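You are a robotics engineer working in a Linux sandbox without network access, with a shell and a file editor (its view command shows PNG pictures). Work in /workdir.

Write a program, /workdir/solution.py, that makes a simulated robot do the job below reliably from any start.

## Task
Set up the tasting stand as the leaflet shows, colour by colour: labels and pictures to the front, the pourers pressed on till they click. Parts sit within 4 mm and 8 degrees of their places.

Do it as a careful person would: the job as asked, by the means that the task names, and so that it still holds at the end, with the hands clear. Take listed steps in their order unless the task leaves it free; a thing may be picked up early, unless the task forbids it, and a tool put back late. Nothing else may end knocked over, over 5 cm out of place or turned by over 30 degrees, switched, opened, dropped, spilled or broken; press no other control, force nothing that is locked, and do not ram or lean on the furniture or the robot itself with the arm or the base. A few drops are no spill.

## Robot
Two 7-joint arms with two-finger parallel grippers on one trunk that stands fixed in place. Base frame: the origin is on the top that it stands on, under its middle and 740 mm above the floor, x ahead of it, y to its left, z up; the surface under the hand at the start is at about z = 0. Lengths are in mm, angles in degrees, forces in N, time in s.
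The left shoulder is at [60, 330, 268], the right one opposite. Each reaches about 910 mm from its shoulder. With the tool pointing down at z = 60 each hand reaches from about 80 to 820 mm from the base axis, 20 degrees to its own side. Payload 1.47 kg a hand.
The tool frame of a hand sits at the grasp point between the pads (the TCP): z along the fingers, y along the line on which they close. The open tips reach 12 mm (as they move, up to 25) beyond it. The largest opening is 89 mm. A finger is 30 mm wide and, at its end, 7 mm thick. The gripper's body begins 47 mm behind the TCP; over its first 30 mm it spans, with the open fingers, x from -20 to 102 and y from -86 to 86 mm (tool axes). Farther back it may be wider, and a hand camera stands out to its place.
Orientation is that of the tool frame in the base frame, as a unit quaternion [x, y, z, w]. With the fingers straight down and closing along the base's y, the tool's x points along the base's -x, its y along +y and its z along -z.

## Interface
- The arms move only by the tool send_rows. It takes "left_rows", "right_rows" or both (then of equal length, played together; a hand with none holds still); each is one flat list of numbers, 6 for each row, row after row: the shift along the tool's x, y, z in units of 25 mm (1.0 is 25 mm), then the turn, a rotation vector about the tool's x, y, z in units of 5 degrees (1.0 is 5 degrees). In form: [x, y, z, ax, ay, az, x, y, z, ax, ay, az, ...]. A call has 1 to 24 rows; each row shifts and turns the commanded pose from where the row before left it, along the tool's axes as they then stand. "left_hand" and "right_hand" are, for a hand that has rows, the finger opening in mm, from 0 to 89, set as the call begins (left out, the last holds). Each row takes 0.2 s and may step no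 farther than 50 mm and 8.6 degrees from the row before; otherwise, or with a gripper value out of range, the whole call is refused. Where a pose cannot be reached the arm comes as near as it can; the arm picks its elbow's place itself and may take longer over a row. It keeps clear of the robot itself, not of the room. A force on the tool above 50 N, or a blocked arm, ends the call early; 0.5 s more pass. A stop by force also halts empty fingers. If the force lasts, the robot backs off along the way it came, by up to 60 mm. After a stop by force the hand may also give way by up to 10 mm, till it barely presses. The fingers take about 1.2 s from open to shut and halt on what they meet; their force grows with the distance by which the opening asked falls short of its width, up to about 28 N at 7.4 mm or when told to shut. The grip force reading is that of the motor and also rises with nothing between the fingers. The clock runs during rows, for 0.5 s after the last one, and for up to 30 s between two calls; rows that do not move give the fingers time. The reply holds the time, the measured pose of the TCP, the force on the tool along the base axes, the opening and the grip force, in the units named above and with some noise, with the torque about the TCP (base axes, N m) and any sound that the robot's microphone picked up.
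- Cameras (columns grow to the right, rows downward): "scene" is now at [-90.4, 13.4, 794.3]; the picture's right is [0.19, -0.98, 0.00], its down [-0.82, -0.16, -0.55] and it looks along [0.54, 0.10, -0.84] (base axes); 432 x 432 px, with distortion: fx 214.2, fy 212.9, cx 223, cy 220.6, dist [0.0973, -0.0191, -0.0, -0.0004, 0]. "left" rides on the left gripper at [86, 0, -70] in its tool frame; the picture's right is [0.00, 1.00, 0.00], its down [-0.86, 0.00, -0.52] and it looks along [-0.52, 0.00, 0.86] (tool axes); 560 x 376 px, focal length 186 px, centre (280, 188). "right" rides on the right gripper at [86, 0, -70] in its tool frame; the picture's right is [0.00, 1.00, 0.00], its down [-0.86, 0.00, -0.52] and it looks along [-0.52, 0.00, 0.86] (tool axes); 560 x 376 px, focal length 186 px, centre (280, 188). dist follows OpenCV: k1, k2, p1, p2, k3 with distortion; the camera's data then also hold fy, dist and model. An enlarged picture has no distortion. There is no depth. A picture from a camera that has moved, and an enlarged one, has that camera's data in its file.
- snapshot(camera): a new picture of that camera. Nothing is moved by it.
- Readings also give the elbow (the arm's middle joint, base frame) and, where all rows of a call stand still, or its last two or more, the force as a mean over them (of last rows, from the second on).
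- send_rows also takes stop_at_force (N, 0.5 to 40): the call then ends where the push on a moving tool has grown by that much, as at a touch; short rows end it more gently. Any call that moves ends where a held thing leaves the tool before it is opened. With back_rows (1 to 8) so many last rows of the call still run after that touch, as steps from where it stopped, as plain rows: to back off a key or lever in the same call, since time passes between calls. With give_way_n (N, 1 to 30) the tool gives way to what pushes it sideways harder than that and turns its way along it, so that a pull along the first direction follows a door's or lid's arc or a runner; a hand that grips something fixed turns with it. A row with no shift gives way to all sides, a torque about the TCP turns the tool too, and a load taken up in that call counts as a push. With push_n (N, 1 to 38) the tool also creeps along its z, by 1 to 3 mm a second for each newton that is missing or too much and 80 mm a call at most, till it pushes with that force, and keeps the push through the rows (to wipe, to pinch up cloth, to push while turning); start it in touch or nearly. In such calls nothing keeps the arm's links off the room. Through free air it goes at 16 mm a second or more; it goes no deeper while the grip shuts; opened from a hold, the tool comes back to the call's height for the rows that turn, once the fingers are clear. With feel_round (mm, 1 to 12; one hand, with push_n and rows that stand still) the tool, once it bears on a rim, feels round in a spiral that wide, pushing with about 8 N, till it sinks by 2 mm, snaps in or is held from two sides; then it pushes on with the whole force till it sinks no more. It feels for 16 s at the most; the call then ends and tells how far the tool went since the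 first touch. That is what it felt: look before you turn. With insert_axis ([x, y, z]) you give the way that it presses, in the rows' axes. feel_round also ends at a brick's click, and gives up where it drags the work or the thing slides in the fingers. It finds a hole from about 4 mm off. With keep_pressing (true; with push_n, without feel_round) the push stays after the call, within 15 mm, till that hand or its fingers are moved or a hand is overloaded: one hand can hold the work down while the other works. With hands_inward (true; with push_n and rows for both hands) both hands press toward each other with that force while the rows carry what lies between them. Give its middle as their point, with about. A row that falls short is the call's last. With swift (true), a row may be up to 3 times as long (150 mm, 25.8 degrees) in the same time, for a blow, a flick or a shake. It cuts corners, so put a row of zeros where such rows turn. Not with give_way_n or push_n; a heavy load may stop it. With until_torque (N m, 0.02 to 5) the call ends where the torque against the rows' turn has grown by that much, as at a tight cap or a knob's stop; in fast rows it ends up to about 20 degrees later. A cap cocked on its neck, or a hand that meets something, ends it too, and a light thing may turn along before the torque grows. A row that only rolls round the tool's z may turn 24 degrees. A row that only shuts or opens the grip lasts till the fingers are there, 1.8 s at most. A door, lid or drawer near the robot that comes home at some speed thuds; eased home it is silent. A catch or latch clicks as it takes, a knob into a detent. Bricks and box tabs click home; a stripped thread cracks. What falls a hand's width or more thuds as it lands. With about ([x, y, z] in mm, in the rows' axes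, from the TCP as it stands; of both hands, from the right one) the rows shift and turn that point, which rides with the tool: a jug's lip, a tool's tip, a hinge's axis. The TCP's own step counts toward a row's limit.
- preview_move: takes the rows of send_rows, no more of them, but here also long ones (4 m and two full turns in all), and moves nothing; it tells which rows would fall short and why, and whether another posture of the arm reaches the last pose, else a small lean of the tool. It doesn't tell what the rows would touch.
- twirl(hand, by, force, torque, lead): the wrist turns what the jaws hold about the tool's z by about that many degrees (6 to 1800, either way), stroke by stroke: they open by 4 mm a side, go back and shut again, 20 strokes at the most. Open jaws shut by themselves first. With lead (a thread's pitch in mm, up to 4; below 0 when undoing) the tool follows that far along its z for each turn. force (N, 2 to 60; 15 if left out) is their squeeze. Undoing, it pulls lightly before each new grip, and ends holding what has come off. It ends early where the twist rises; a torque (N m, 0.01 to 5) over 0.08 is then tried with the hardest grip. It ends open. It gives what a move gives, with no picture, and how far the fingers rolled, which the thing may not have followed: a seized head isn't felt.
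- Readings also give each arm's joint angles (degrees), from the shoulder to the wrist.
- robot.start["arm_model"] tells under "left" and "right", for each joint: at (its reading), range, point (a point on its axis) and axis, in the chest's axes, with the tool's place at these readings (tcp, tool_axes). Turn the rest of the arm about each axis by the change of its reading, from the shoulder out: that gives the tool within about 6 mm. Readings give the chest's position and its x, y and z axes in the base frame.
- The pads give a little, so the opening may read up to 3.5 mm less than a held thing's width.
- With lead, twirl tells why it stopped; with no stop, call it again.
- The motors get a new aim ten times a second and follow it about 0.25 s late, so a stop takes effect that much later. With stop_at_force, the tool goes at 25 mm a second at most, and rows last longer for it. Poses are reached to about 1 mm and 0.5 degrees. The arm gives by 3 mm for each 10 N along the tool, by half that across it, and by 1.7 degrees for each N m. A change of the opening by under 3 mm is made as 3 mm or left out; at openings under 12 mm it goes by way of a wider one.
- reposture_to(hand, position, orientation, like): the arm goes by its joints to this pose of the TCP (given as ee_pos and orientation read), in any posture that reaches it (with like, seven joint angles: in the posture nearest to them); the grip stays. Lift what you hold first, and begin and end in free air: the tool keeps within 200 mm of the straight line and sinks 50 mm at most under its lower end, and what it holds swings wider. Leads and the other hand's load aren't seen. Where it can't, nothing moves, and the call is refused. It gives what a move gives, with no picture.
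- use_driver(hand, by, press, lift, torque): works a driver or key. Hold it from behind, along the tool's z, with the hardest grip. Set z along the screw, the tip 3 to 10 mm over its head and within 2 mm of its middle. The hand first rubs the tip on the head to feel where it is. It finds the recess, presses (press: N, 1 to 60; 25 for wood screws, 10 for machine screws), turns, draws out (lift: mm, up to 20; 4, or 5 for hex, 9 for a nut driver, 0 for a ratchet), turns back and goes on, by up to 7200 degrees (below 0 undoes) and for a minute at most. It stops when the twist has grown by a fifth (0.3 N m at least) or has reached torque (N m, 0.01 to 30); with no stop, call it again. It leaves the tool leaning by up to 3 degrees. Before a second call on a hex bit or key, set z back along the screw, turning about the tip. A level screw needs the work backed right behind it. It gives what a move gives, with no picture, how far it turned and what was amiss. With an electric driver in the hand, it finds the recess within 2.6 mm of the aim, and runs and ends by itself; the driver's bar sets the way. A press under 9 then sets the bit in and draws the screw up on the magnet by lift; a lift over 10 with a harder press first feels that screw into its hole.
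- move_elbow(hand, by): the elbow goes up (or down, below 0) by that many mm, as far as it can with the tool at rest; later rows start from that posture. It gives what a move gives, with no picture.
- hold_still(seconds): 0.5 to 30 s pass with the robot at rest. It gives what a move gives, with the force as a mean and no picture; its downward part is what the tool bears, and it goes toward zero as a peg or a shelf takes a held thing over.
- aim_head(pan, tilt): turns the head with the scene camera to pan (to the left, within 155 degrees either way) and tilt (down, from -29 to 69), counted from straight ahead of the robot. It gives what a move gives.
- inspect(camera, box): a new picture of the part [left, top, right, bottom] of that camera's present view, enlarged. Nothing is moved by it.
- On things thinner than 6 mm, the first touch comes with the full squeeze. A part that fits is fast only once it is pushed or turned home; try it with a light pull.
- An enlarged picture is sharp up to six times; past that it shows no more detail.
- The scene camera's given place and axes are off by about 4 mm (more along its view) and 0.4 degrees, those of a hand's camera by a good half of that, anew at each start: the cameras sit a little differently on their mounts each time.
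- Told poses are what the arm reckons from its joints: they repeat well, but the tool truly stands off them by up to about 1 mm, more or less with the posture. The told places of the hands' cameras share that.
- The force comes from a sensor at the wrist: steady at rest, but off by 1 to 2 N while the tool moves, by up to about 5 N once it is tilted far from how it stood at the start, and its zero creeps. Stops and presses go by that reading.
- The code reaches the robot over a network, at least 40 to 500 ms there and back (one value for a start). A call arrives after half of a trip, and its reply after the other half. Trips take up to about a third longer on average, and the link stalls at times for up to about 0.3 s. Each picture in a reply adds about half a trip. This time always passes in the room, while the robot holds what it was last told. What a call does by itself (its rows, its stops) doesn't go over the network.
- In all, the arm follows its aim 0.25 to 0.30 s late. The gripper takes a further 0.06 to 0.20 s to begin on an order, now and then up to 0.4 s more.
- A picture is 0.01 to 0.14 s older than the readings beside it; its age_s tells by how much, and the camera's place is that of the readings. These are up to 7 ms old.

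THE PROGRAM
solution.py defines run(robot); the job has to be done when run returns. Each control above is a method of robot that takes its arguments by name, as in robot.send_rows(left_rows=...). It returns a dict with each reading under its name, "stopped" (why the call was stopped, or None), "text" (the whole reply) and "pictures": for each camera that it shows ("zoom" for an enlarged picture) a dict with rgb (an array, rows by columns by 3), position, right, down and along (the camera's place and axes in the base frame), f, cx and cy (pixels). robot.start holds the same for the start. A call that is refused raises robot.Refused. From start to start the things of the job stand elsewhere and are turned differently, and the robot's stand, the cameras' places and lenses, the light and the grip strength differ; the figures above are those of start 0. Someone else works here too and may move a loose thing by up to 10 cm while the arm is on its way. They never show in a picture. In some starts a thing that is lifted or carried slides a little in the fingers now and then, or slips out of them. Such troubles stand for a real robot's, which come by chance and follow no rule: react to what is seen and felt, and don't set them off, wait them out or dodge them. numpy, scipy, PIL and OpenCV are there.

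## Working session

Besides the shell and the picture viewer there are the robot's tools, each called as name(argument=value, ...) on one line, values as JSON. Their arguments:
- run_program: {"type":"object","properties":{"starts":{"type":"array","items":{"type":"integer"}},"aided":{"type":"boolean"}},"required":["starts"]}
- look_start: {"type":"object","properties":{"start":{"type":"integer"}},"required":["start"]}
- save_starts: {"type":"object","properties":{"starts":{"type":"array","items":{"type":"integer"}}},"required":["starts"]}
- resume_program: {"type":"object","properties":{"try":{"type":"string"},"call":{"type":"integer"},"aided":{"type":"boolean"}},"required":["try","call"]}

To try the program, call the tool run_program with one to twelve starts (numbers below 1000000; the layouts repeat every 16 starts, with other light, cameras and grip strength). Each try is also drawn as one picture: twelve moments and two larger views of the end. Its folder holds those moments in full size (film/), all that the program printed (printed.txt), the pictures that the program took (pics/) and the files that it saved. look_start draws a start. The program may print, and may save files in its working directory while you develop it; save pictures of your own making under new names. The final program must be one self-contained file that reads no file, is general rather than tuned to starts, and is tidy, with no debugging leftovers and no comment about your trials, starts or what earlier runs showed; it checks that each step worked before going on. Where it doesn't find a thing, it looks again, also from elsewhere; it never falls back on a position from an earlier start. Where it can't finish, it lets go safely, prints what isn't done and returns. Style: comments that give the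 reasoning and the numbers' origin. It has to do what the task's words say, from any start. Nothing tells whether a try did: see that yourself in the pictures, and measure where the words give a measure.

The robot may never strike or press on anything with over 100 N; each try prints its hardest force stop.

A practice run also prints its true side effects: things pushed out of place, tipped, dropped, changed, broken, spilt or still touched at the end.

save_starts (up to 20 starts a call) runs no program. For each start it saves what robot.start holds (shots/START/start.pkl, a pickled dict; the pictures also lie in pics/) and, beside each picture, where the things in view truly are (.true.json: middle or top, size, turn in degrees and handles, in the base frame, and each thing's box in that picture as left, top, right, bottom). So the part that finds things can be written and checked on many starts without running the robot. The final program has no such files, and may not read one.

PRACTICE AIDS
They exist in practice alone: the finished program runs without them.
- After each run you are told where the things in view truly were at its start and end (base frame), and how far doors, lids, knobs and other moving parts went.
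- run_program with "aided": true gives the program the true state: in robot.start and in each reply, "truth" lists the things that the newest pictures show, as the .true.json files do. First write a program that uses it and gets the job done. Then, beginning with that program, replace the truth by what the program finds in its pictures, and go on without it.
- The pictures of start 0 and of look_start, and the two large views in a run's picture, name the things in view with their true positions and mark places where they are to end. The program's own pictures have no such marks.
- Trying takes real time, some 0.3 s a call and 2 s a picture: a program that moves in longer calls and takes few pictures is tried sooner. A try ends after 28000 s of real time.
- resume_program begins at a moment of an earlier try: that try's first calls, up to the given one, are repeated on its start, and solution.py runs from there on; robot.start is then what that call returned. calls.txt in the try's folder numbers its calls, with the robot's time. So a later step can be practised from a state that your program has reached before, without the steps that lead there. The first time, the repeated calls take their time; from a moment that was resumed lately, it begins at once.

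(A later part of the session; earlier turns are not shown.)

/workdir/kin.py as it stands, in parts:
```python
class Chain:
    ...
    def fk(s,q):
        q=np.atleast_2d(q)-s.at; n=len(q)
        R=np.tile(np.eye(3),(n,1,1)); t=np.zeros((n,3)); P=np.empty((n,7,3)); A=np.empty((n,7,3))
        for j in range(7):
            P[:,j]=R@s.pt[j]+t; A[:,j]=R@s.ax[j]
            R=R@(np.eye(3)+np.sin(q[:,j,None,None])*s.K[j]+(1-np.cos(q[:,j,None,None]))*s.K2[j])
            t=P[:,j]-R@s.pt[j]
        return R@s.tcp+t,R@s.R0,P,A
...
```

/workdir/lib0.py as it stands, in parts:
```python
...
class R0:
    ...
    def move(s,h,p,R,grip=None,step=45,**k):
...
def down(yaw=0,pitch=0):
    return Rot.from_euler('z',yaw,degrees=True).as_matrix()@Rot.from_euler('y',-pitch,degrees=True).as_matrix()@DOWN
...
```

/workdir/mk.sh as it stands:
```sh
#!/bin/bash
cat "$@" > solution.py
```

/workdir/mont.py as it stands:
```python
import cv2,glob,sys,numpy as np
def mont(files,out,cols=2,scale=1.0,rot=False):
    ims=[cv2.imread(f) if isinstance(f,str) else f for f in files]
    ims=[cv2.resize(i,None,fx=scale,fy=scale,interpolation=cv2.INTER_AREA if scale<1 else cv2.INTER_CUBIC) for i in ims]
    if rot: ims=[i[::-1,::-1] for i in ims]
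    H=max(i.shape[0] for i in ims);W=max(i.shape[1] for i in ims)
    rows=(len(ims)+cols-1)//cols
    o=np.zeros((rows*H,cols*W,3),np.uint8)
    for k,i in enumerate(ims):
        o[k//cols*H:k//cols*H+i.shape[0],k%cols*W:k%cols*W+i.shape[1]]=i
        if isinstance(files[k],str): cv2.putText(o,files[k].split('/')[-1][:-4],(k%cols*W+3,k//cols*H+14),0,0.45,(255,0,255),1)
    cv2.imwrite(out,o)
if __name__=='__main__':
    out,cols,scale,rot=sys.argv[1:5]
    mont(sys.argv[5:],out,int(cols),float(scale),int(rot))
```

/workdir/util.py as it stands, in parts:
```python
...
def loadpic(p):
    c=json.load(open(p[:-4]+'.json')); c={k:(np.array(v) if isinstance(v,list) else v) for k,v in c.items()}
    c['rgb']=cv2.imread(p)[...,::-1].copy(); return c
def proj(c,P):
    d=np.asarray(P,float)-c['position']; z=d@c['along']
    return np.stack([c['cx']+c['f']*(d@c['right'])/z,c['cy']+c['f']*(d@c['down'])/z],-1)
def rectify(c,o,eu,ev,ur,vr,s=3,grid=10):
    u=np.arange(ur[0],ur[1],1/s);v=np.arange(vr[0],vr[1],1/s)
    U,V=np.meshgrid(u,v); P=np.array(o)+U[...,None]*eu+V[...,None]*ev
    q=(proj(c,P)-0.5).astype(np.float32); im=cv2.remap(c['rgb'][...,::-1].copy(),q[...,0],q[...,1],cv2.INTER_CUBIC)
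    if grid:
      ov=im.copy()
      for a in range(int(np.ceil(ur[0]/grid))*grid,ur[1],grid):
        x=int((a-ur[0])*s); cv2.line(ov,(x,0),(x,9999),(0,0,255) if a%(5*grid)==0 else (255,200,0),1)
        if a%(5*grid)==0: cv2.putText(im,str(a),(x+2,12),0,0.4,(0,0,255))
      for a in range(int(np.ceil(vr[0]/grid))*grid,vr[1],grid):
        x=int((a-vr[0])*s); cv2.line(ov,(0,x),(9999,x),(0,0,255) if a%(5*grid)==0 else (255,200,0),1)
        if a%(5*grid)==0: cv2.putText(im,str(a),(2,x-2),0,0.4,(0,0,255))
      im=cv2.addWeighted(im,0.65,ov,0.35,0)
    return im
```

View /workdir/v/a.png

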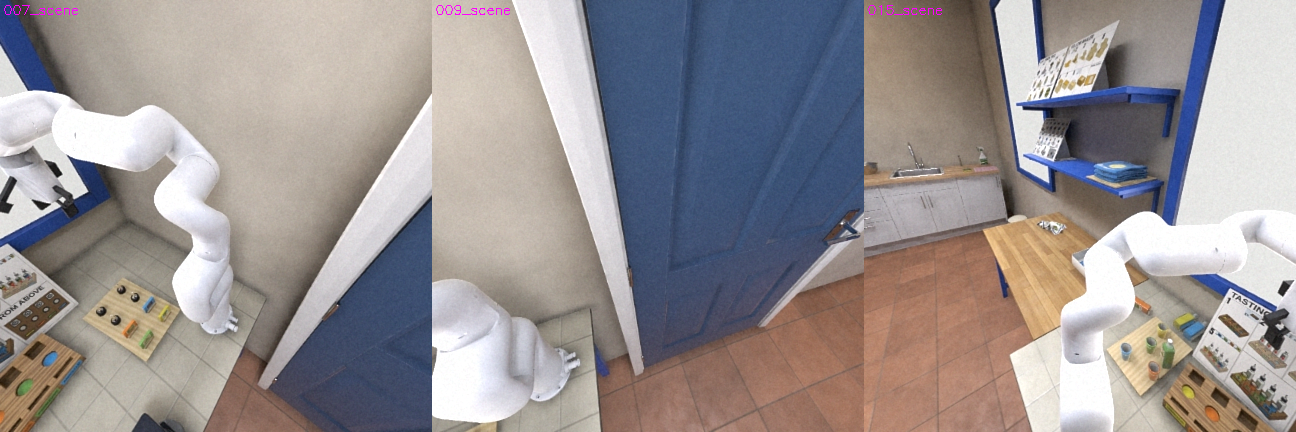

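```bash
cd /workdir; cat > e1.py <<'E'
def run(robot):
    r=R0(robot)
    r.move('left',[380,100,400],down(0,0))
    def goq(h,q):
        ch=Chain(robot.start,h); p,R,_,_=ch.fk(np.radians(q))
        o=robot.reposture_to(hand=h,position=list(p[0]),orientation=list(Rot.from_matrix(R[0]).as_quat()),like=list(map(float,q)))
        print(h,o['stopped'],o[h+'_joint angles'])
    c=robot.start['pictures']['scene']
    def z(P):
        d=np.array(P)-c['position']; z=d@c['along']
        u=c['cx']+c['f']*d@c['right']/z; v=c['cy']+c['f']*d@c['down']/z
        robot.inspect(camera='scene',box=[int(u-46),int(v-46),int(u+46),int(v+46)])
    goq('left',[56.4,0,0,90,0,90,-90]); z([60,330,370])
    goq('left',[10,0,0,90,0,90,-90])
    goq('left',[-33.6,0,0,90,0,90,-90]); z([260,460,370])
    goq('left',[-33.6,0,0,90,0,90,0]); 
    goq('left',[-33.6,0,0,90,60,90,0]); z([260,460,370])
E
./mk.sh lib0.py kin.py e1.py
```

```text
(no output)
```

run_program(starts=[12])

```text
start 12: the program ran to its end; ended at 14 s after 9 calls; force stops 0; side effects: none; picture: runs/010_start12/film.png
truly, at the start (base frame, mm): tasting stand middle [324.0, 76.0, 19.0], turned -70.0 degrees; yellow sample bottle middle [435.0, 430.0, 72.0], turned 178.0 degrees; yellow liqueur cup middle [380.0, 356.0, 34.0], turned 126.0 degrees; yellow picture tile middle [214.0, -245.0, 30.0], turned -95.0 degrees; orange sample bottle middle [515.0, 423.0, 72.0], turned -92.0 degrees; orange liqueur cup middle [222.0, 267.0, 18.0], turned 128.0 degrees; orange picture tile middle [292.0, -162.0, 30.0], turned -95.0 degrees; green sample bottle middle [403.0, 206.0, 18.0], turned -93.0 degrees; green liqueur cup middle [400.0, 520.0, 18.0], turned 166.0 degrees; green picture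 tile middle [222.0, -156.0, 30.0], turned -95.0 degrees; blue sample bottle middle [445.0, 559.0, 18.0], turned 95.0 degrees; blue liqueur cup middle [306.0, 451.0, 34.0], turned -29.0 degrees; blue picture tile middle [284.0, -252.0, 30.0], turned -95.0 degrees; black pourer middle [431.0, -174.0, 36.0], turned -95.0 degrees; black pourer middle [423.0, -264.0, 36.0], turned -95.0 degrees; black pourer middle [362.0, -168.0, 36.0], turned -95.0 degrees
truly, at the end (base frame, mm): tasting stand middle [324.0, 76.0, 19.0], turned -70.0 degrees; yellow sample bottle middle [435.0, 430.0, 72.0], turned 178.0 degrees; yellow liqueur cup middle [380.0, 356.0, 34.0], turned 126.0 degrees; yellow picture tile middle [214.0, -245.0, 30.0], turned -95.0 degrees; orange sample bottle middle [515.0, 423.0, 72.0], turned -92.0 degrees; orange liqueur cup middle [222.0, 267.0, 18.0], turned 128.0 degrees; orange picture tile middle [292.0, -162.0, 30.0], turned -95.0 degrees; green sample bottle middle [403.0, 206.0, 18.0], turned -93.0 degrees; green liqueur cup middle [400.0, 520.0, 18.0], turned 166.0 degrees; green picture tile middle [222.0, -156.0, 30.0], turned -95.0 degrees; blue sample bottle middle [445.0, 559.0, 18.0], turned 95.0 degrees; blue liqueur cup middle [306.0, 451.0, 34.0], turned -29.0 degrees; blue picture tile middle [284.0, -252.0, 30.0], turned -95.0 degrees; black pourer middle [431.0, -174.0, 36.0], turned -95.0 degrees; black pourer middle [423.0, -264.0, 36.0], turned -95.0 degrees; black pourer middle [362.0, -168.0, 36.0], turned -95.0 degrees
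left None [49.7, 0.3, 6.7, 89.7, 0.0, 90.1, -89.9]
left None [24.4, -0.1, -14.5, 90.2, -0.1, 89.8, -90.0]
left None [0.8, 0.2, -34.4, 89.8, 0.0, 90.2, -90.0]
left None [-0.3, -0.1, -33.1, 90.1, -0.2, 90.0, 0.1]
left None [-1.3, 0.2, -32.3, 89.7, 60.0, 90.3, 0.1]
```

```bash
cd /workdir; cat > t.py <<'E'
from util import *
import glob,pickle
exec(open('kin.py').read())
st=pickle.load(open('shots/12/start.pkl','rb')); ch=Chain(st,'left')
print(np.round(ch.fk(np.zeros(7))[2][0],1),np.round(ch.fk(np.zeros(7))[3][0],2),ch.fk(np.zeros(7))[:2])
print(np.round(Chain(st,'right').fk(np.zeros(7))[2][0],1),np.round(Chain(st,'right').fk(np.zeros(7))[3][0],2),Chain(st,'right').fk(np.zeros(7))[:2])
f=sorted(glob.glob('runs/010_start12/pics/*zoom.png'))
e=np.array([np.cos(np.radians(33.6)),np.sin(np.radians(33.6)),0]); 
out=[]
for p,q,ur in zip(f,([49.7, 0.3, 6.7, 89.7, 0.0, 90.1, -89.9],[0.8, 0.2, -34.4, 89.8, 0.0, 90.2, -90.0],[-1.3, 0.2, -32.3, 89.7, 60.0, 90.3, 0.1]),((-200,200),(-120,560),(-120,560))):
    c=loadpic(p); im=c['rgb'].copy()
    P=ch.fk(np.radians(q)); 
    for u in proj(c,np.vstack([P[2][0],P[0]])): cv2.circle(c['rgb'],tuple(np.int32(u)),2,(255,0,0),-1)
    out.append(rectify(c,[60,330,0],e,np.array([0,0,-1]),ur,(-760,0),s=1.0,grid=20))
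cv2.imwrite('v/a.png',np.hstack(out))
E
python3 t.py
```

```text
[[  60.2  329.8  268. ]
 [  60.2  329.8  268. ]
 [  60.2  329.8  561. ]
 [ 112.7  329.9  561.1]
 [  35.2  329.8  903.5]
 [  35.2  329.8  903.5]
 [ -40.8  329.8 1000.5]] [[ 0.  0. -1.]
 [ 0.  1.  0.]
 [ 0. -0. -1.]
 [ 0.  1.  0.]
 [ 0.  0. -1.]
 [ 0.  1.  0.]
 [ 0. -0. -1.]] (array([[ -40.77914101,  329.8241153 , 1150.29619505]]), array([[[-9.99999983e-01, -5.09422582e-05, -1.78549249e-04],
        [ 5.09327638e-05, -9.99999997e-01,  5.31795133e-05],
        [-1.78551958e-04,  5.31704184e-05,  9.99999983e-01]]]))
[[  60.2 -330.2  268. ]
 [  60.2 -330.2  268. ]
 [  60.2 -330.2  561. ]
 [ 112.8 -330.2  561. ]
 [  35.3 -330.2  903.5]
 [  35.3 -330.2  903.5]
 [ -40.7 -330.2 1000.5]] [[ 0.  0.  1.]
 [ 0.  1.  0.]
 [-0.  0.  1.]
 [-0.  1. -0.]
 [-0.  0.  1.]
 [-0.  1. -0.]
 [ 0.  0.  1.]] (array([[ -40.72544531, -330.18198293, 1150.28361214]]), array([[[-9.99999954e-01,  3.03686905e-04,  1.81259891e-05],
        [-3.03685827e-04, -9.99999952e-01,  5.94277624e-05],
        [ 1.81440357e-05,  5.94222550e-05,  9.99999998e-01]]]))
```

View /workdir/v/a.png

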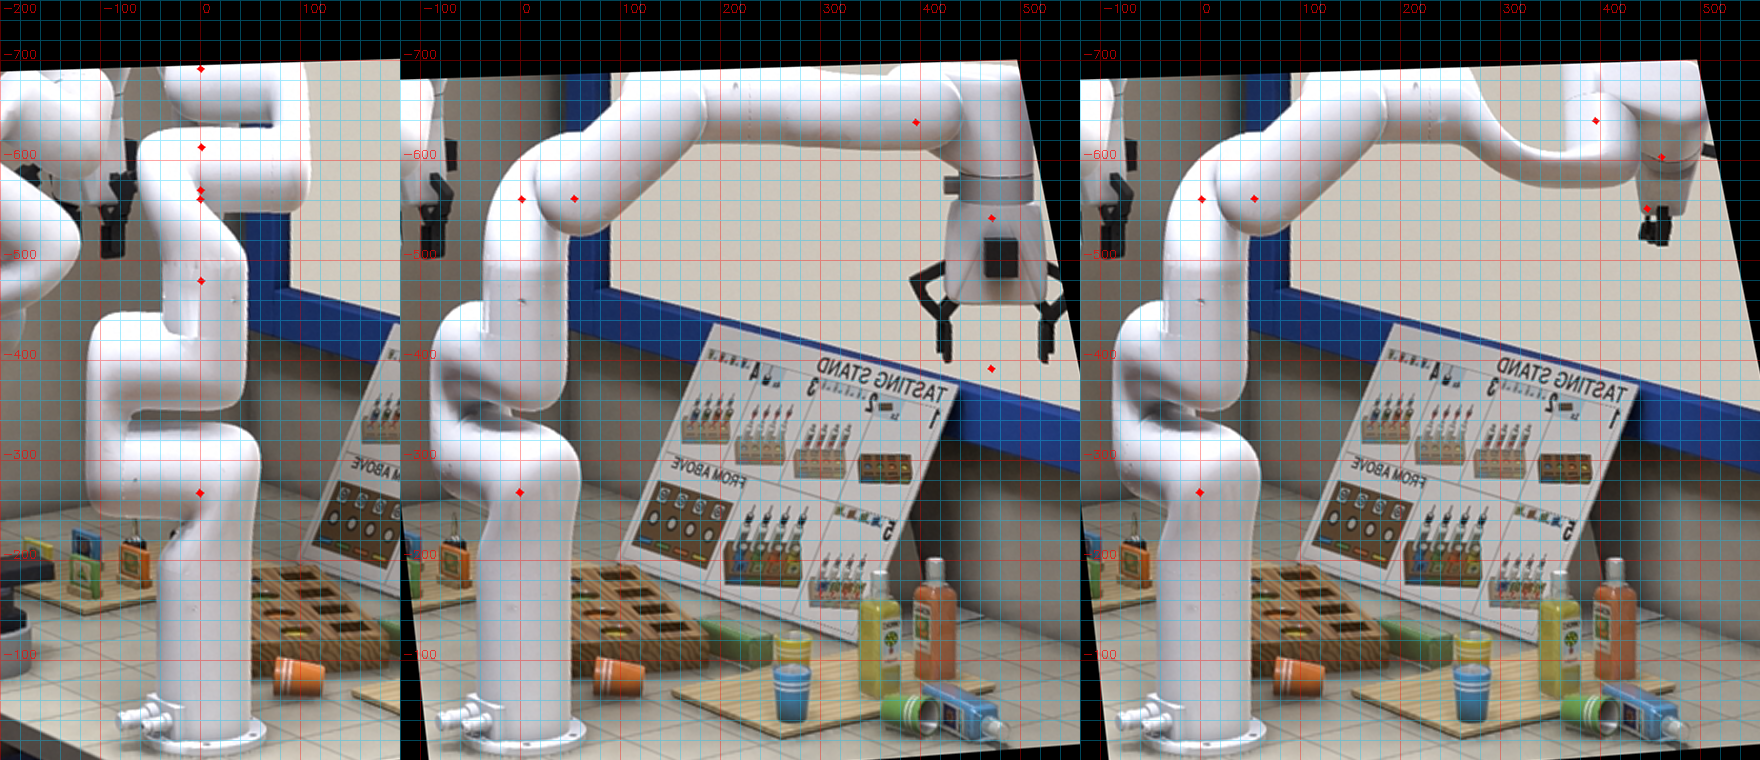

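```bash
cd /workdir; cat >> util.py <<'E'
def projd(c,P):
    d=np.asarray(P,float)-c['position']; z=d@c['along']
    x=(d@c['right'])/z; y=(d@c['down'])/z; r2=x*x+y*y
    k=c.get('dist',[0,0,0,0,0]); s=1+k[0]*r2+k[1]*r2*r2
    u=np.stack([c['cx']+c['f']*x*s,c['cy']+c.get('fy',c['f'])*y*s],-1); u[(z<20)|(r2>3.5)]=np.nan
    return u
def rz(a): return Rot.from_euler('z',a,degrees=True).as_matrix()
def wire(im,c,lo,hi,o,R,col,s=1):
    import itertools
    V=np.array(list(itertools.product(*zip(lo,hi))),float)
    for i in range(8):
        for j in range(i):
            if bin(i^j).count('1')==1:
                P=(V[i]+np.linspace(0,1,60)[:,None]*(V[j]-V[i]))@R.T+o
                u=projd(c,P)*s
                for a,b in zip(u[:-1],u[1:]):
                    if np.isfinite(a).all() and np.isfinite(b).all(): cv2.line(im,tuple(np.int32(a)),tuple(np.int32(b)),col,1,cv2.LINE_AA)
E
cat > t.py <<'E'
from util import *
from mont import mont
o=np.array([730,-505,0.]);R=rz(-1)
B=[((-800,0,0),(0,1200,0)),((-30,60,140),(0,1080,200)),((-30,60,140),(0,120,1200)),((-30,1020,140),(0,1080,1200)),((-250,1135,560),(0,2000,590)),((-250,1135,900),(0,2000,930)),((-930,0,-740),(-860,50,1300))]
out=[]
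for p in ['runs/009_start0/pics/007_scene.png','runs/009_start0/pics/015_scene.png','runs/009_start0/pics/009_scene.png','runs/003_start0/pics/002_left.png','shots/0/pics/000_right.png','runs/005_start0/pics/008_zoom.png']:
    c=loadpic(p); s=1.3 if 'scene' in p else 1.0; im=cv2.resize(c['rgb'][...,::-1],None,fx=s,fy=s,interpolation=cv2.INTER_CUBIC)
    for lo,hi in B: wire(im,c,lo,hi,o,R,(0,0,255),s)
    out.append(im)
mont(out,'v/a.png',3)
E
python3 t.py
```

```text
(no output)
```

View /workdir/v/a.png

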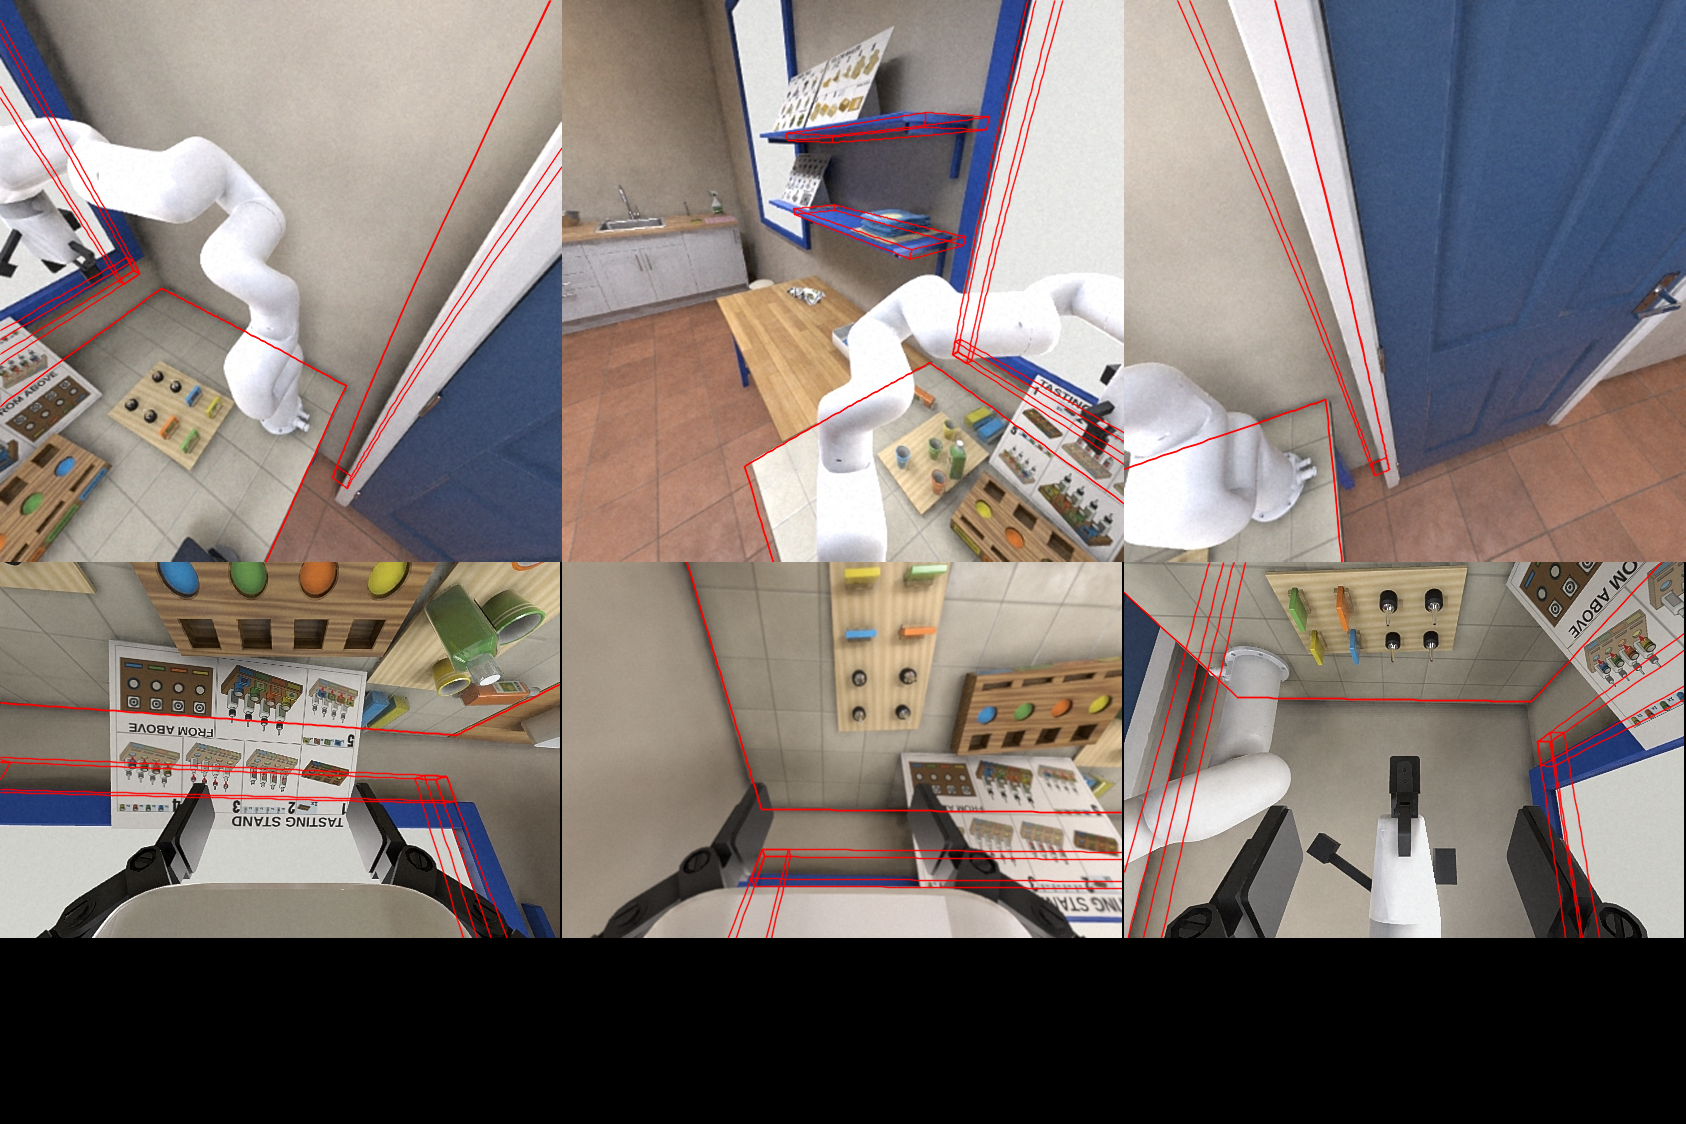

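```bash
cd /workdir; sed -i 's/q=(proj(c,P)-0.5)/q=(np.nan_to_num(projd(c,P),nan=-9)-0.5)/' util.py; cat > t.py <<'E'
from util import *
from mont import mont
o=np.array([730,-505,0.]);R=rz(-1)
L=loadpic
a=rectify(L('runs/009_start0/pics/015_scene.png'),o,-R[:,1],-R[:,2],(-1700,-600),(-1000,0),s=0.5,grid=100)
b=rectify(L('runs/003_start0/pics/002_left.png'),o,-R[:,1],-R[:,2],(-1400,-300),(-1000,0),s=0.5,grid=100)
c=rectify(L('runs/009_start0/pics/007_scene.png'),o,-R[:,1],-R[:,2],(-700,100),(-1000,0),s=0.5,grid=100)
d=rectify(L('runs/009_start0/pics/015_scene.png'),o+[0,0,560],-R[:,1],-R[:,0],(-1900,-800),(-200,700),s=0.5,grid=100)
e=rectify(L('runs/009_start0/pics/007_scene.png'),o,-R[:,0],-R[:,2],(0,1100),(-900,0),s=0.5,grid=100)
f=rectify(L('runs/009_start0/pics/009_scene.png'),o+[0,0,-740],-R[:,0],R[:,1],(500,1500),(-400,500),s=0.5,grid=100)
mont([a,b,c,d,e,f],'v/a.png',3)
E
python3 t.py
```

```text
(no output)
```

View /workdir/v/a.png

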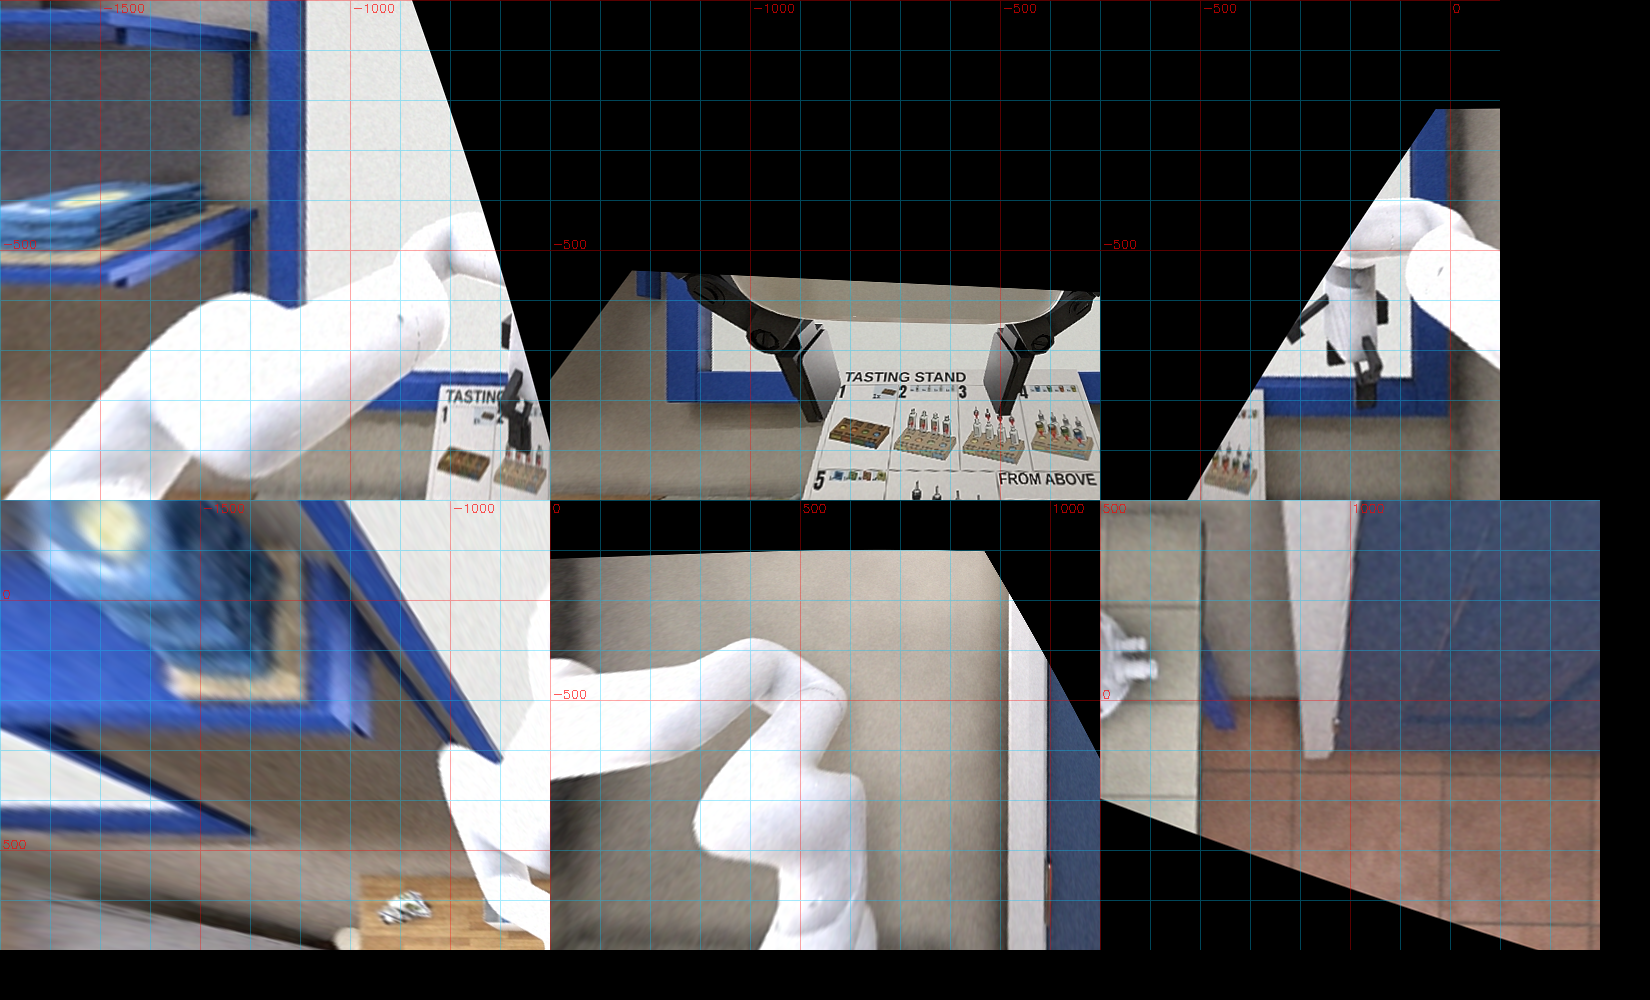

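```bash
cd /workdir; ls runs/007_start1/pics | tr '\n' ' ' | cut -c1-400; cat > t.py <<'E'
from util import *
from mont import mont
import glob
for s in (1,4,6):
    f=[x for x in sorted(glob.glob(f'runs/007_start{s}/pics/*.png')) if '000_' not in x]
    for k in (0,5,25):
        b=loadpic(f[k]); row=[]
        for j in range(1,5):
            c=loadpic(f[k+j]); m=c['f']/b['f']
            M=np.array([[m,0,c['cx']-m*b['cx']+(m-1)/2],[0,m,c['cy']-m*b['cy']+(m-1)/2]])
            w=cv2.warpAffine(b['rgb'],M,(560,376)); ok=(w.min(2)>40)&(w.max(2)<230)
            row.append(np.round(np.median(c['rgb'][ok]/w[ok],0),3))
        print(s,k,c['f'],*row)
ims=[]
for s in range(8):
    f=[x for x in sorted(glob.glob(f'runs/007_start{s}/pics/*.png')) if '000_' not in x]
    ims.append(f[15])
mont(ims,'v/a.png',3)
E
python3 t.py
```

```text
000_left.json 000_left.png 000_right.json 000_right.png 000_scene.json 000_scene.png 006_left.json 006_left.png 007_zoom.json 007_zoom.png 008_zoom.json 008_zoom.png 010_zoom.json 010_zoom.png 011_zoom.json 011_zoom.png 013_left.json 013_left.png 014_zoom.json 014_zoom.png 015_zoom.json 015_zoom.png 016_zoom.json 016_zoom.png 018_zoom.json 018_zoom.png 020_left.json 020_left.png 021_zoom.json 021_
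1 0 371.9 [1.141 1.142 1.141] [1.015 1.018 1.02 ] [1.095 1.098 1.101] [1.148 1.157 1.16 ]
1 5 371.9 [1.167 1.168 1.155] [1.099 1.101 1.101] [1.264 1.271 1.273] [1.245 1.25  1.258]
1 25 371.9 [0.975 0.975 0.977] [1.013 1.011 1.011] [1.057 1.058 1.06 ] [1.032 1.034 1.034]
4 0 371.9 [1.133 1.135 1.138] [1.172 1.176 1.181] [1.168 1.171 1.175] [1.08  1.085 1.089]
4 5 371.9 [1.043 1.043 1.042] [1.084 1.087 1.091] [1.147 1.15  1.154] [1.203 1.209 1.216]
4 25 371.9 [0.919 0.919 0.918] [0.958 0.957 0.955] [0.857 0.856 0.856] [1. 1. 1.]
6 0 371.9 [1.27  1.274 1.272] [1.078 1.078 1.077] [1.299 1.303 1.303] [1.128 1.131 1.133]
6 5 371.9 [1.031 1.032 1.032] [1.108 1.109 1.105] [1.083 1.083 1.081] [1.07  1.073 1.074]
6 25 371.9 [1.288 1.294 1.295] [1.107 1.11  1.11 ] [1.151 1.155 1.155] [1.215 1.218 1.218]
```

View /workdir/v/a.png

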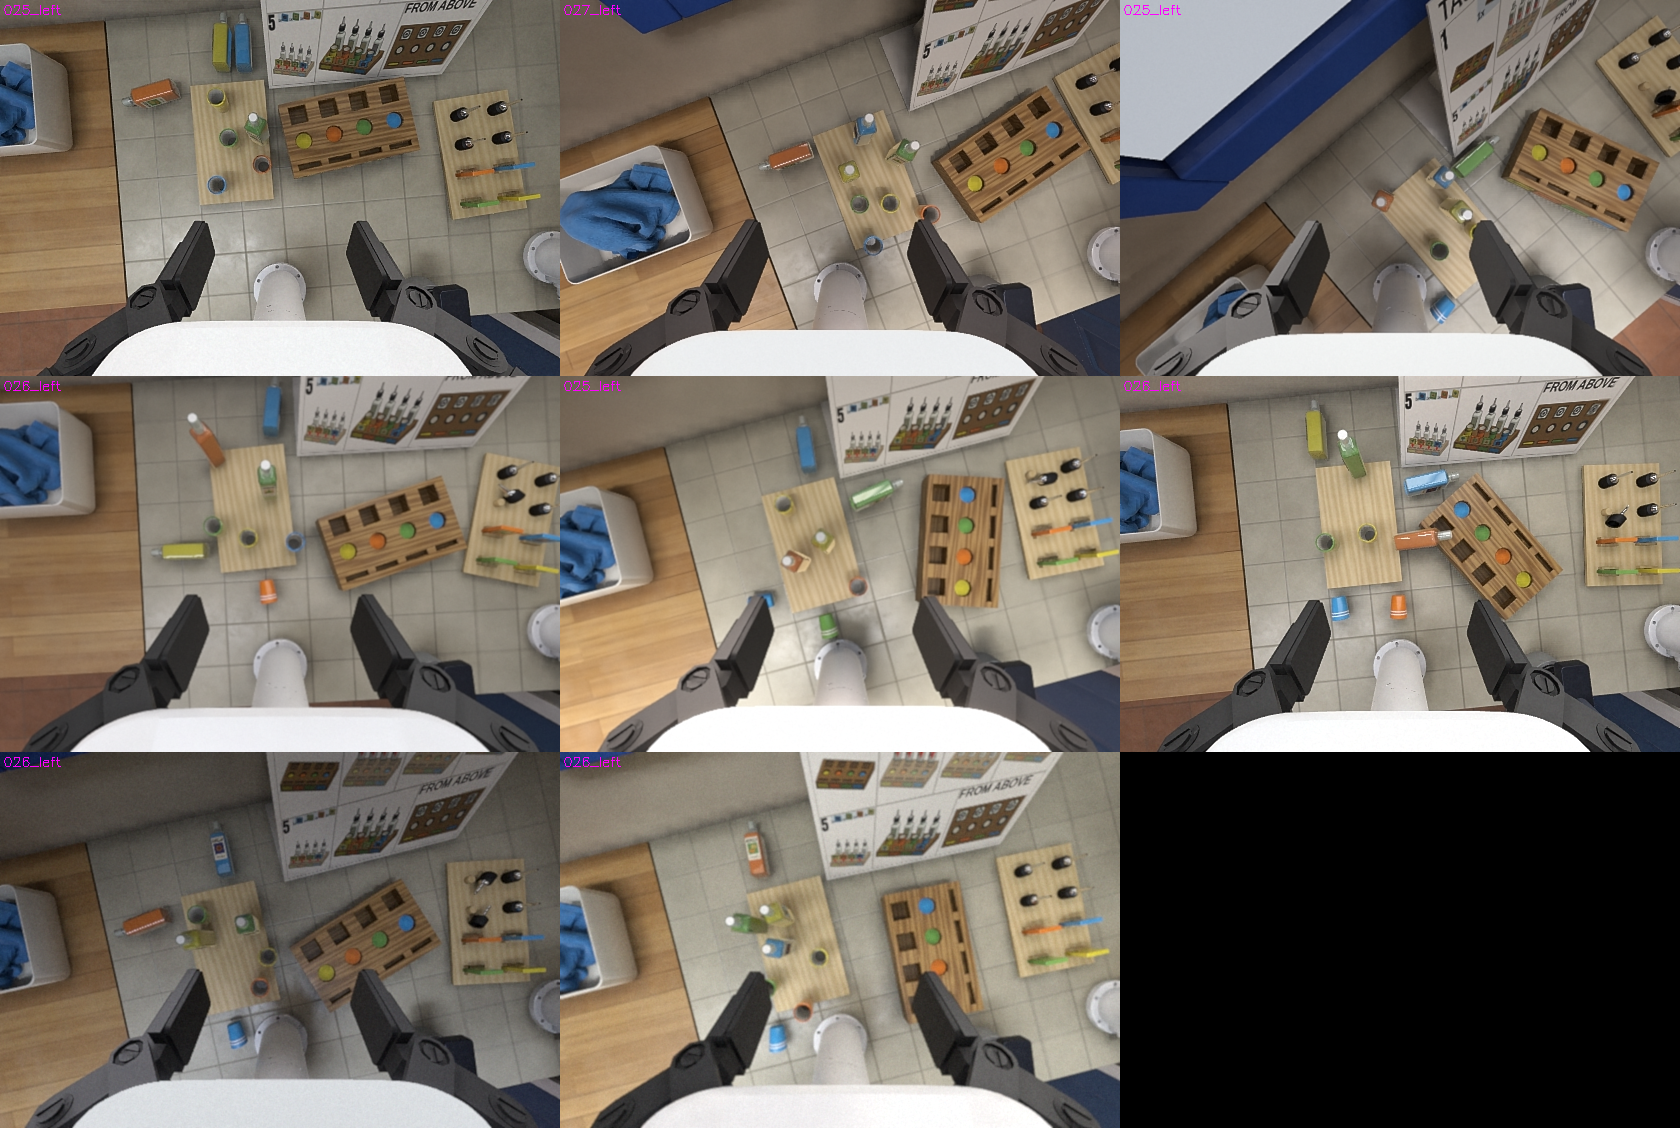

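```bash
cd /workdir; cat > t.py <<'E'
from util import *
from mont import mont
R=rz(-84);o=np.array([419,130,38.])
L=loadpic
a=rectify(L('runs/003_start0/pics/010_zoom.png'),o,R[:,0],-R[:,1],(-155,155),(-95,95),s=5,grid=10)
b=rectify(L('runs/004_start0/pics/008_zoom.png'),o,R[:,0],-R[:,1],(-155,155),(-95,95),s=5,grid=10)
mont([a,b],'v/a.png',1,0.9)
E
python3 t.py
```

```text
(no output)
```

View /workdir/v/a.png

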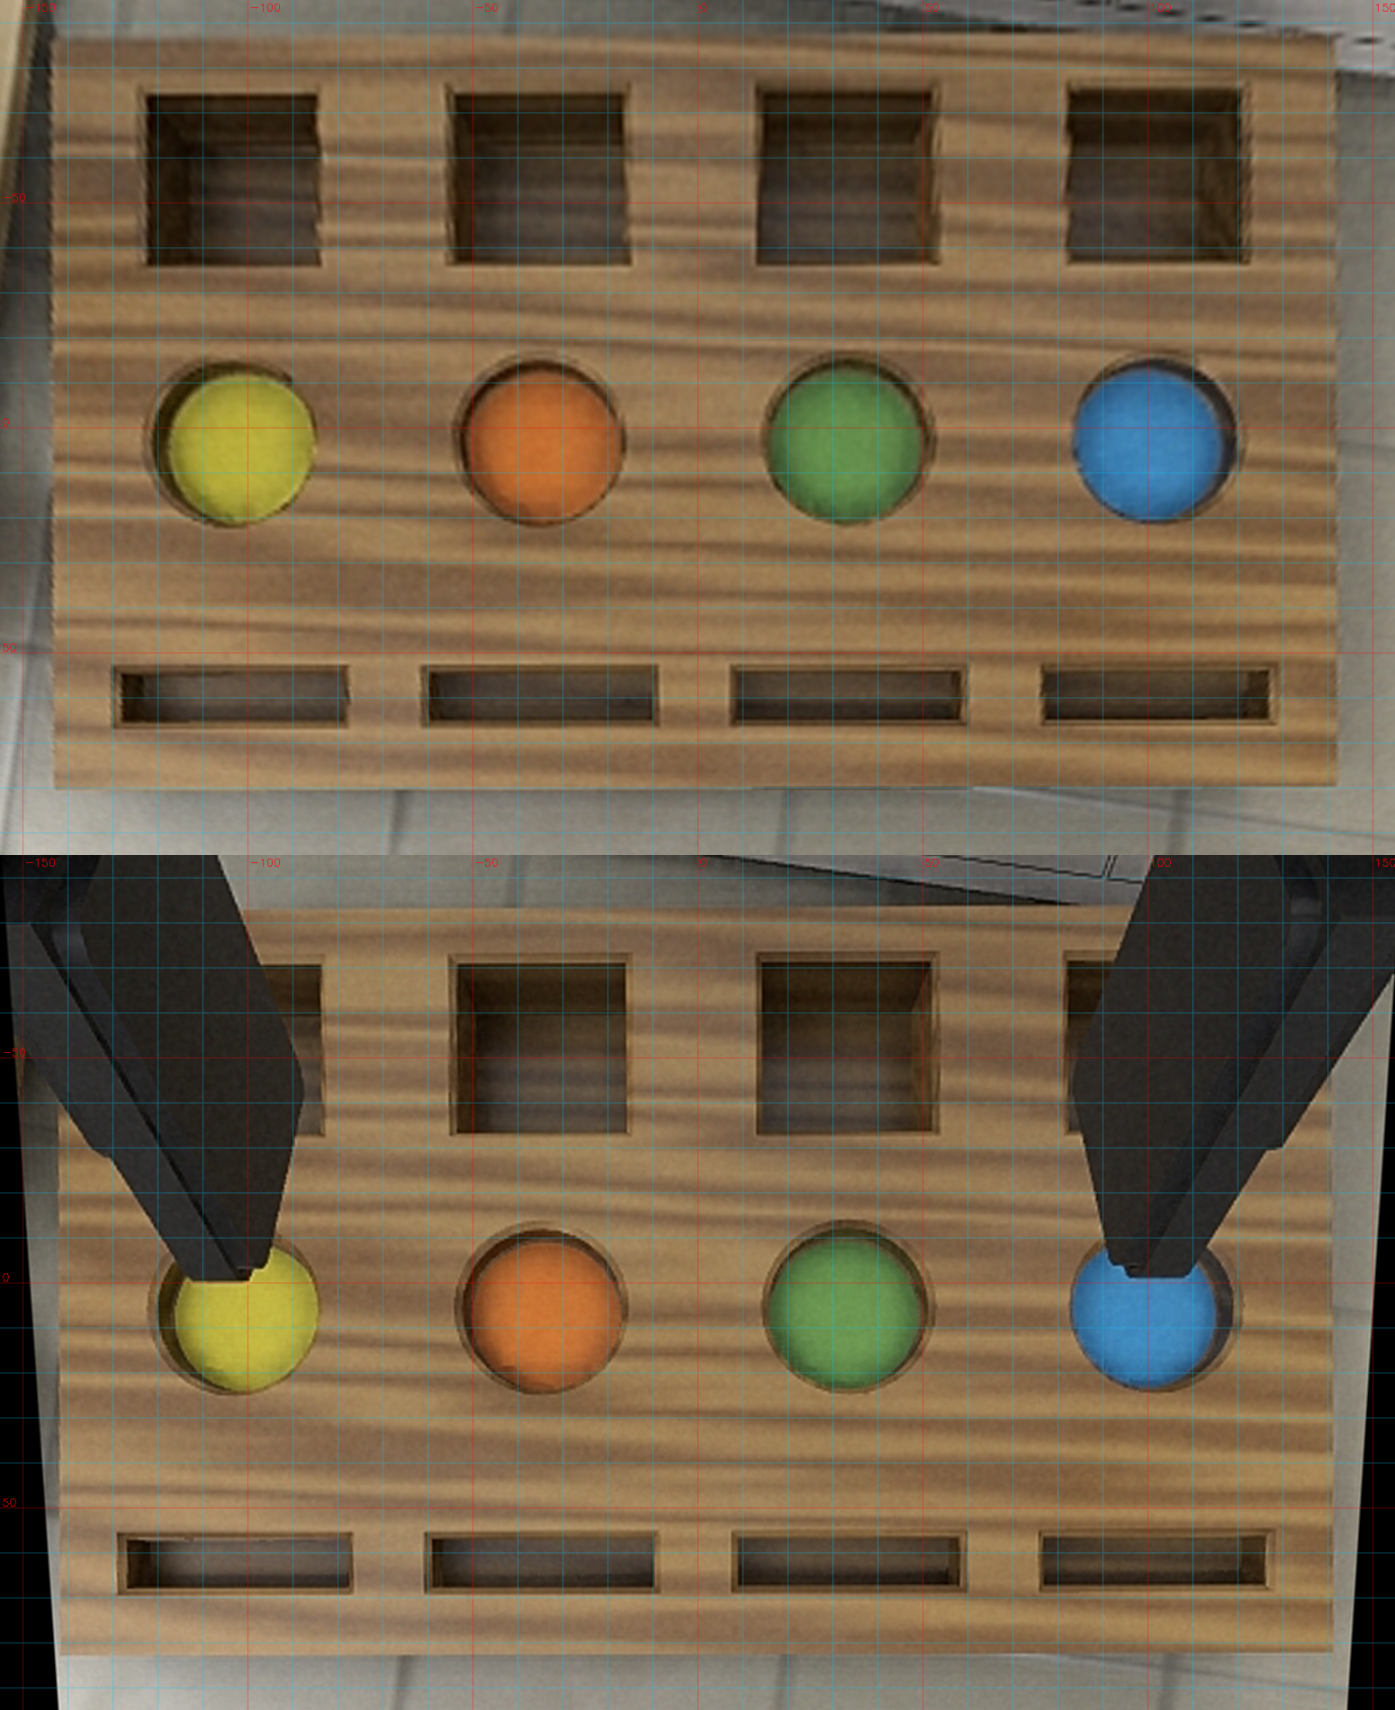

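```bash
cd /workdir; python3 -c "import matplotlib; print(matplotlib.__version__)"; python3 -c "import torch" ; python3 -c "import sklearn"; python3 -c "import numba"; cat > t.py <<'E'
from util import *
from mont import mont
import glob
rng=np.random.default_rng(0)
S={}
def add(k,c,P,g):
    u=proj(c,P)-0.5; ok=(u[:,0]>2)&(u[:,0]<557)&(u[:,1]>2)&(u[:,1]<373)
    v0=(u[:,1]-c['cy'])/c['f']*186+188; ok&=v0<215
    u=np.int32(np.round(u[ok])); px=c['bl'][u[:,1],u[:,0]]
    if len(px): S.setdefault(k,[]).append(np.log(px[:,[0,2]]/px[:,[1]])-g)
for s in range(8):
    T=json.load(open(f'runs/007_start{s}/truth.json'))
    f=[x for x in sorted(glob.glob(f'runs/007_start{s}/pics/*.png')) if '000_' not in x]
    for grp in (f[:20],f[20:]):
        cs=[loadpic(x) for x in grp if 'zoom' in x]
        tb=[]
        for c in cs:
            c['bl']=cv2.GaussianBlur(c['rgb'].astype(np.float32),(0,0),1)+4
            P=np.c_[rng.uniform(100,600,3000),rng.uniform(-450,550,3000),np.zeros(3000)]
            S={**S,'tmp':[]}; add('tmp',c,P,0); tb+=S.pop('tmp')
        tb=np.vstack(tb); g=np.zeros(2)
        for it in range(20):
            w=np.exp(-((tb-g)**2).sum(1)/2/(0.1 if it<5 else 0.04)**2); g=w@tb/w.sum()
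        print(s,g.round(2),end=' ')
        for c in cs:
            add('table',c,np.c_[rng.uniform(100,600,100),rng.uniform(-450,550,100),np.zeros(100)],g)
            for t in T:
                n=t['name'].split(); o=np.array(t['centre']); R=rz(t['yaw'])
                if n[-1]=='bottle' and t['tilt']==0: add(n[0]+'B',c,o+np.c_[rng.uniform(-10,10,(20,2)),rng.uniform(-45,20,20)],g)
                if n[-1]=='bottle' and t['tilt']==90: add(n[0]+'B',c,o+rng.uniform(-10,10,(20,3)),g)
                if n[-1]=='tile': add(n[0]+'T',c,o+np.c_[rng.uniform(-18,18,10),np.zeros(10),np.full(10,20)]@R.T,g)
                if n[-1]=='stand': add('stand',c,o+np.c_[rng.uniform(-140,140,60),rng.uniform(-50,-30,60),np.full(60,19)]@R.T,g)
                if n[-1]=='leaflet': add('leaflet',c,o+np.c_[rng.uniform(-200,200,60),np.full(60,-80),np.full(60,-110)]@R.T,g)
                if n[-1]=='pourer': add('board',c,o+np.c_[rng.uniform(-10,10,10)+45*0,rng.uniform(30,35,10),np.full(10,-27)]@R.T,g)
col={'yellow':(0,220,220),'orange':(0,120,255),'green':(0,180,0),'blue':(255,100,0),'stand':(30,60,120),'table':(128,128,128),'board':(255,0,255),'leaflet':(0,0,0)}
im=np.full((900,1000,3),255,np.uint8)
X=lambda p:(int(450+p[0]*400),int(300-p[1]*400))
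for a in np.arange(-1.4,1.41,.2):
    cv2.line(im,X((a,-2)),X((a,2)),(225,225,225)); cv2.line(im,X((-2,a)),X((2,a)),(225,225,225)); cv2.putText(im,'%.1f'%a,(X((a,0))[0],12),0,.4,0); cv2.putText(im,'%.1f'%a,(0,X((0,a))[1]),0,.4,0)
for k,v in S.items():
    v=np.vstack(v); v=v[rng.permutation(len(v))[:1500]]
    for p in v: cv2.circle(im,X(p),1 if k[-1]!='T' else 2,col[k.rstrip('BT')],-1 if k[-1]!='T' else 1)
cv2.imwrite('v/a.png',im)
E
python3 t.py
```

```text
0 [ 0.03 -0.1 ] 0 [ 0.06 -0.11] 1 [ 0.07 -0.11] 1 [ 0.08 -0.09] 2 [ 0.06 -0.08] 2 [ 0.06 -0.04] 3 [ 0.04 -0.08] 3 [ 0.04 -0.09] 4 [ 0.04 -0.1 ] 4 [ 0.04 -0.1 ] 5 [ 0.04 -0.1 ] 5 [ 0.01 -0.09] 6 [ 0.03 -0.06] 6 [ 0.07 -0.07] 7 [ 0.03 -0.1 ] 7 [ 0.02 -0.1 ] Traceback (most recent call last):
  File "<string>", line 1, in <module>
    import matplotlib; print(matplotlib.__version__)
    ^^^^^^^^^^^^^^^^^
ModuleNotFoundError: No module named 'matplotlib'
Traceback (most recent call last):
  File "<string>", line 1, in <module>
    import torch
ModuleNotFoundError: No module named 'torch'
Traceback (most recent call last):
  File "<string>", line 1, in <module>
    import sklearn
ModuleNotFoundError: No module named 'sklearn'
Traceback (most recent call last):
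  File "<string>", line 1, in <module>
    import numba
ModuleNotFoundError: No module named 'numba'
```

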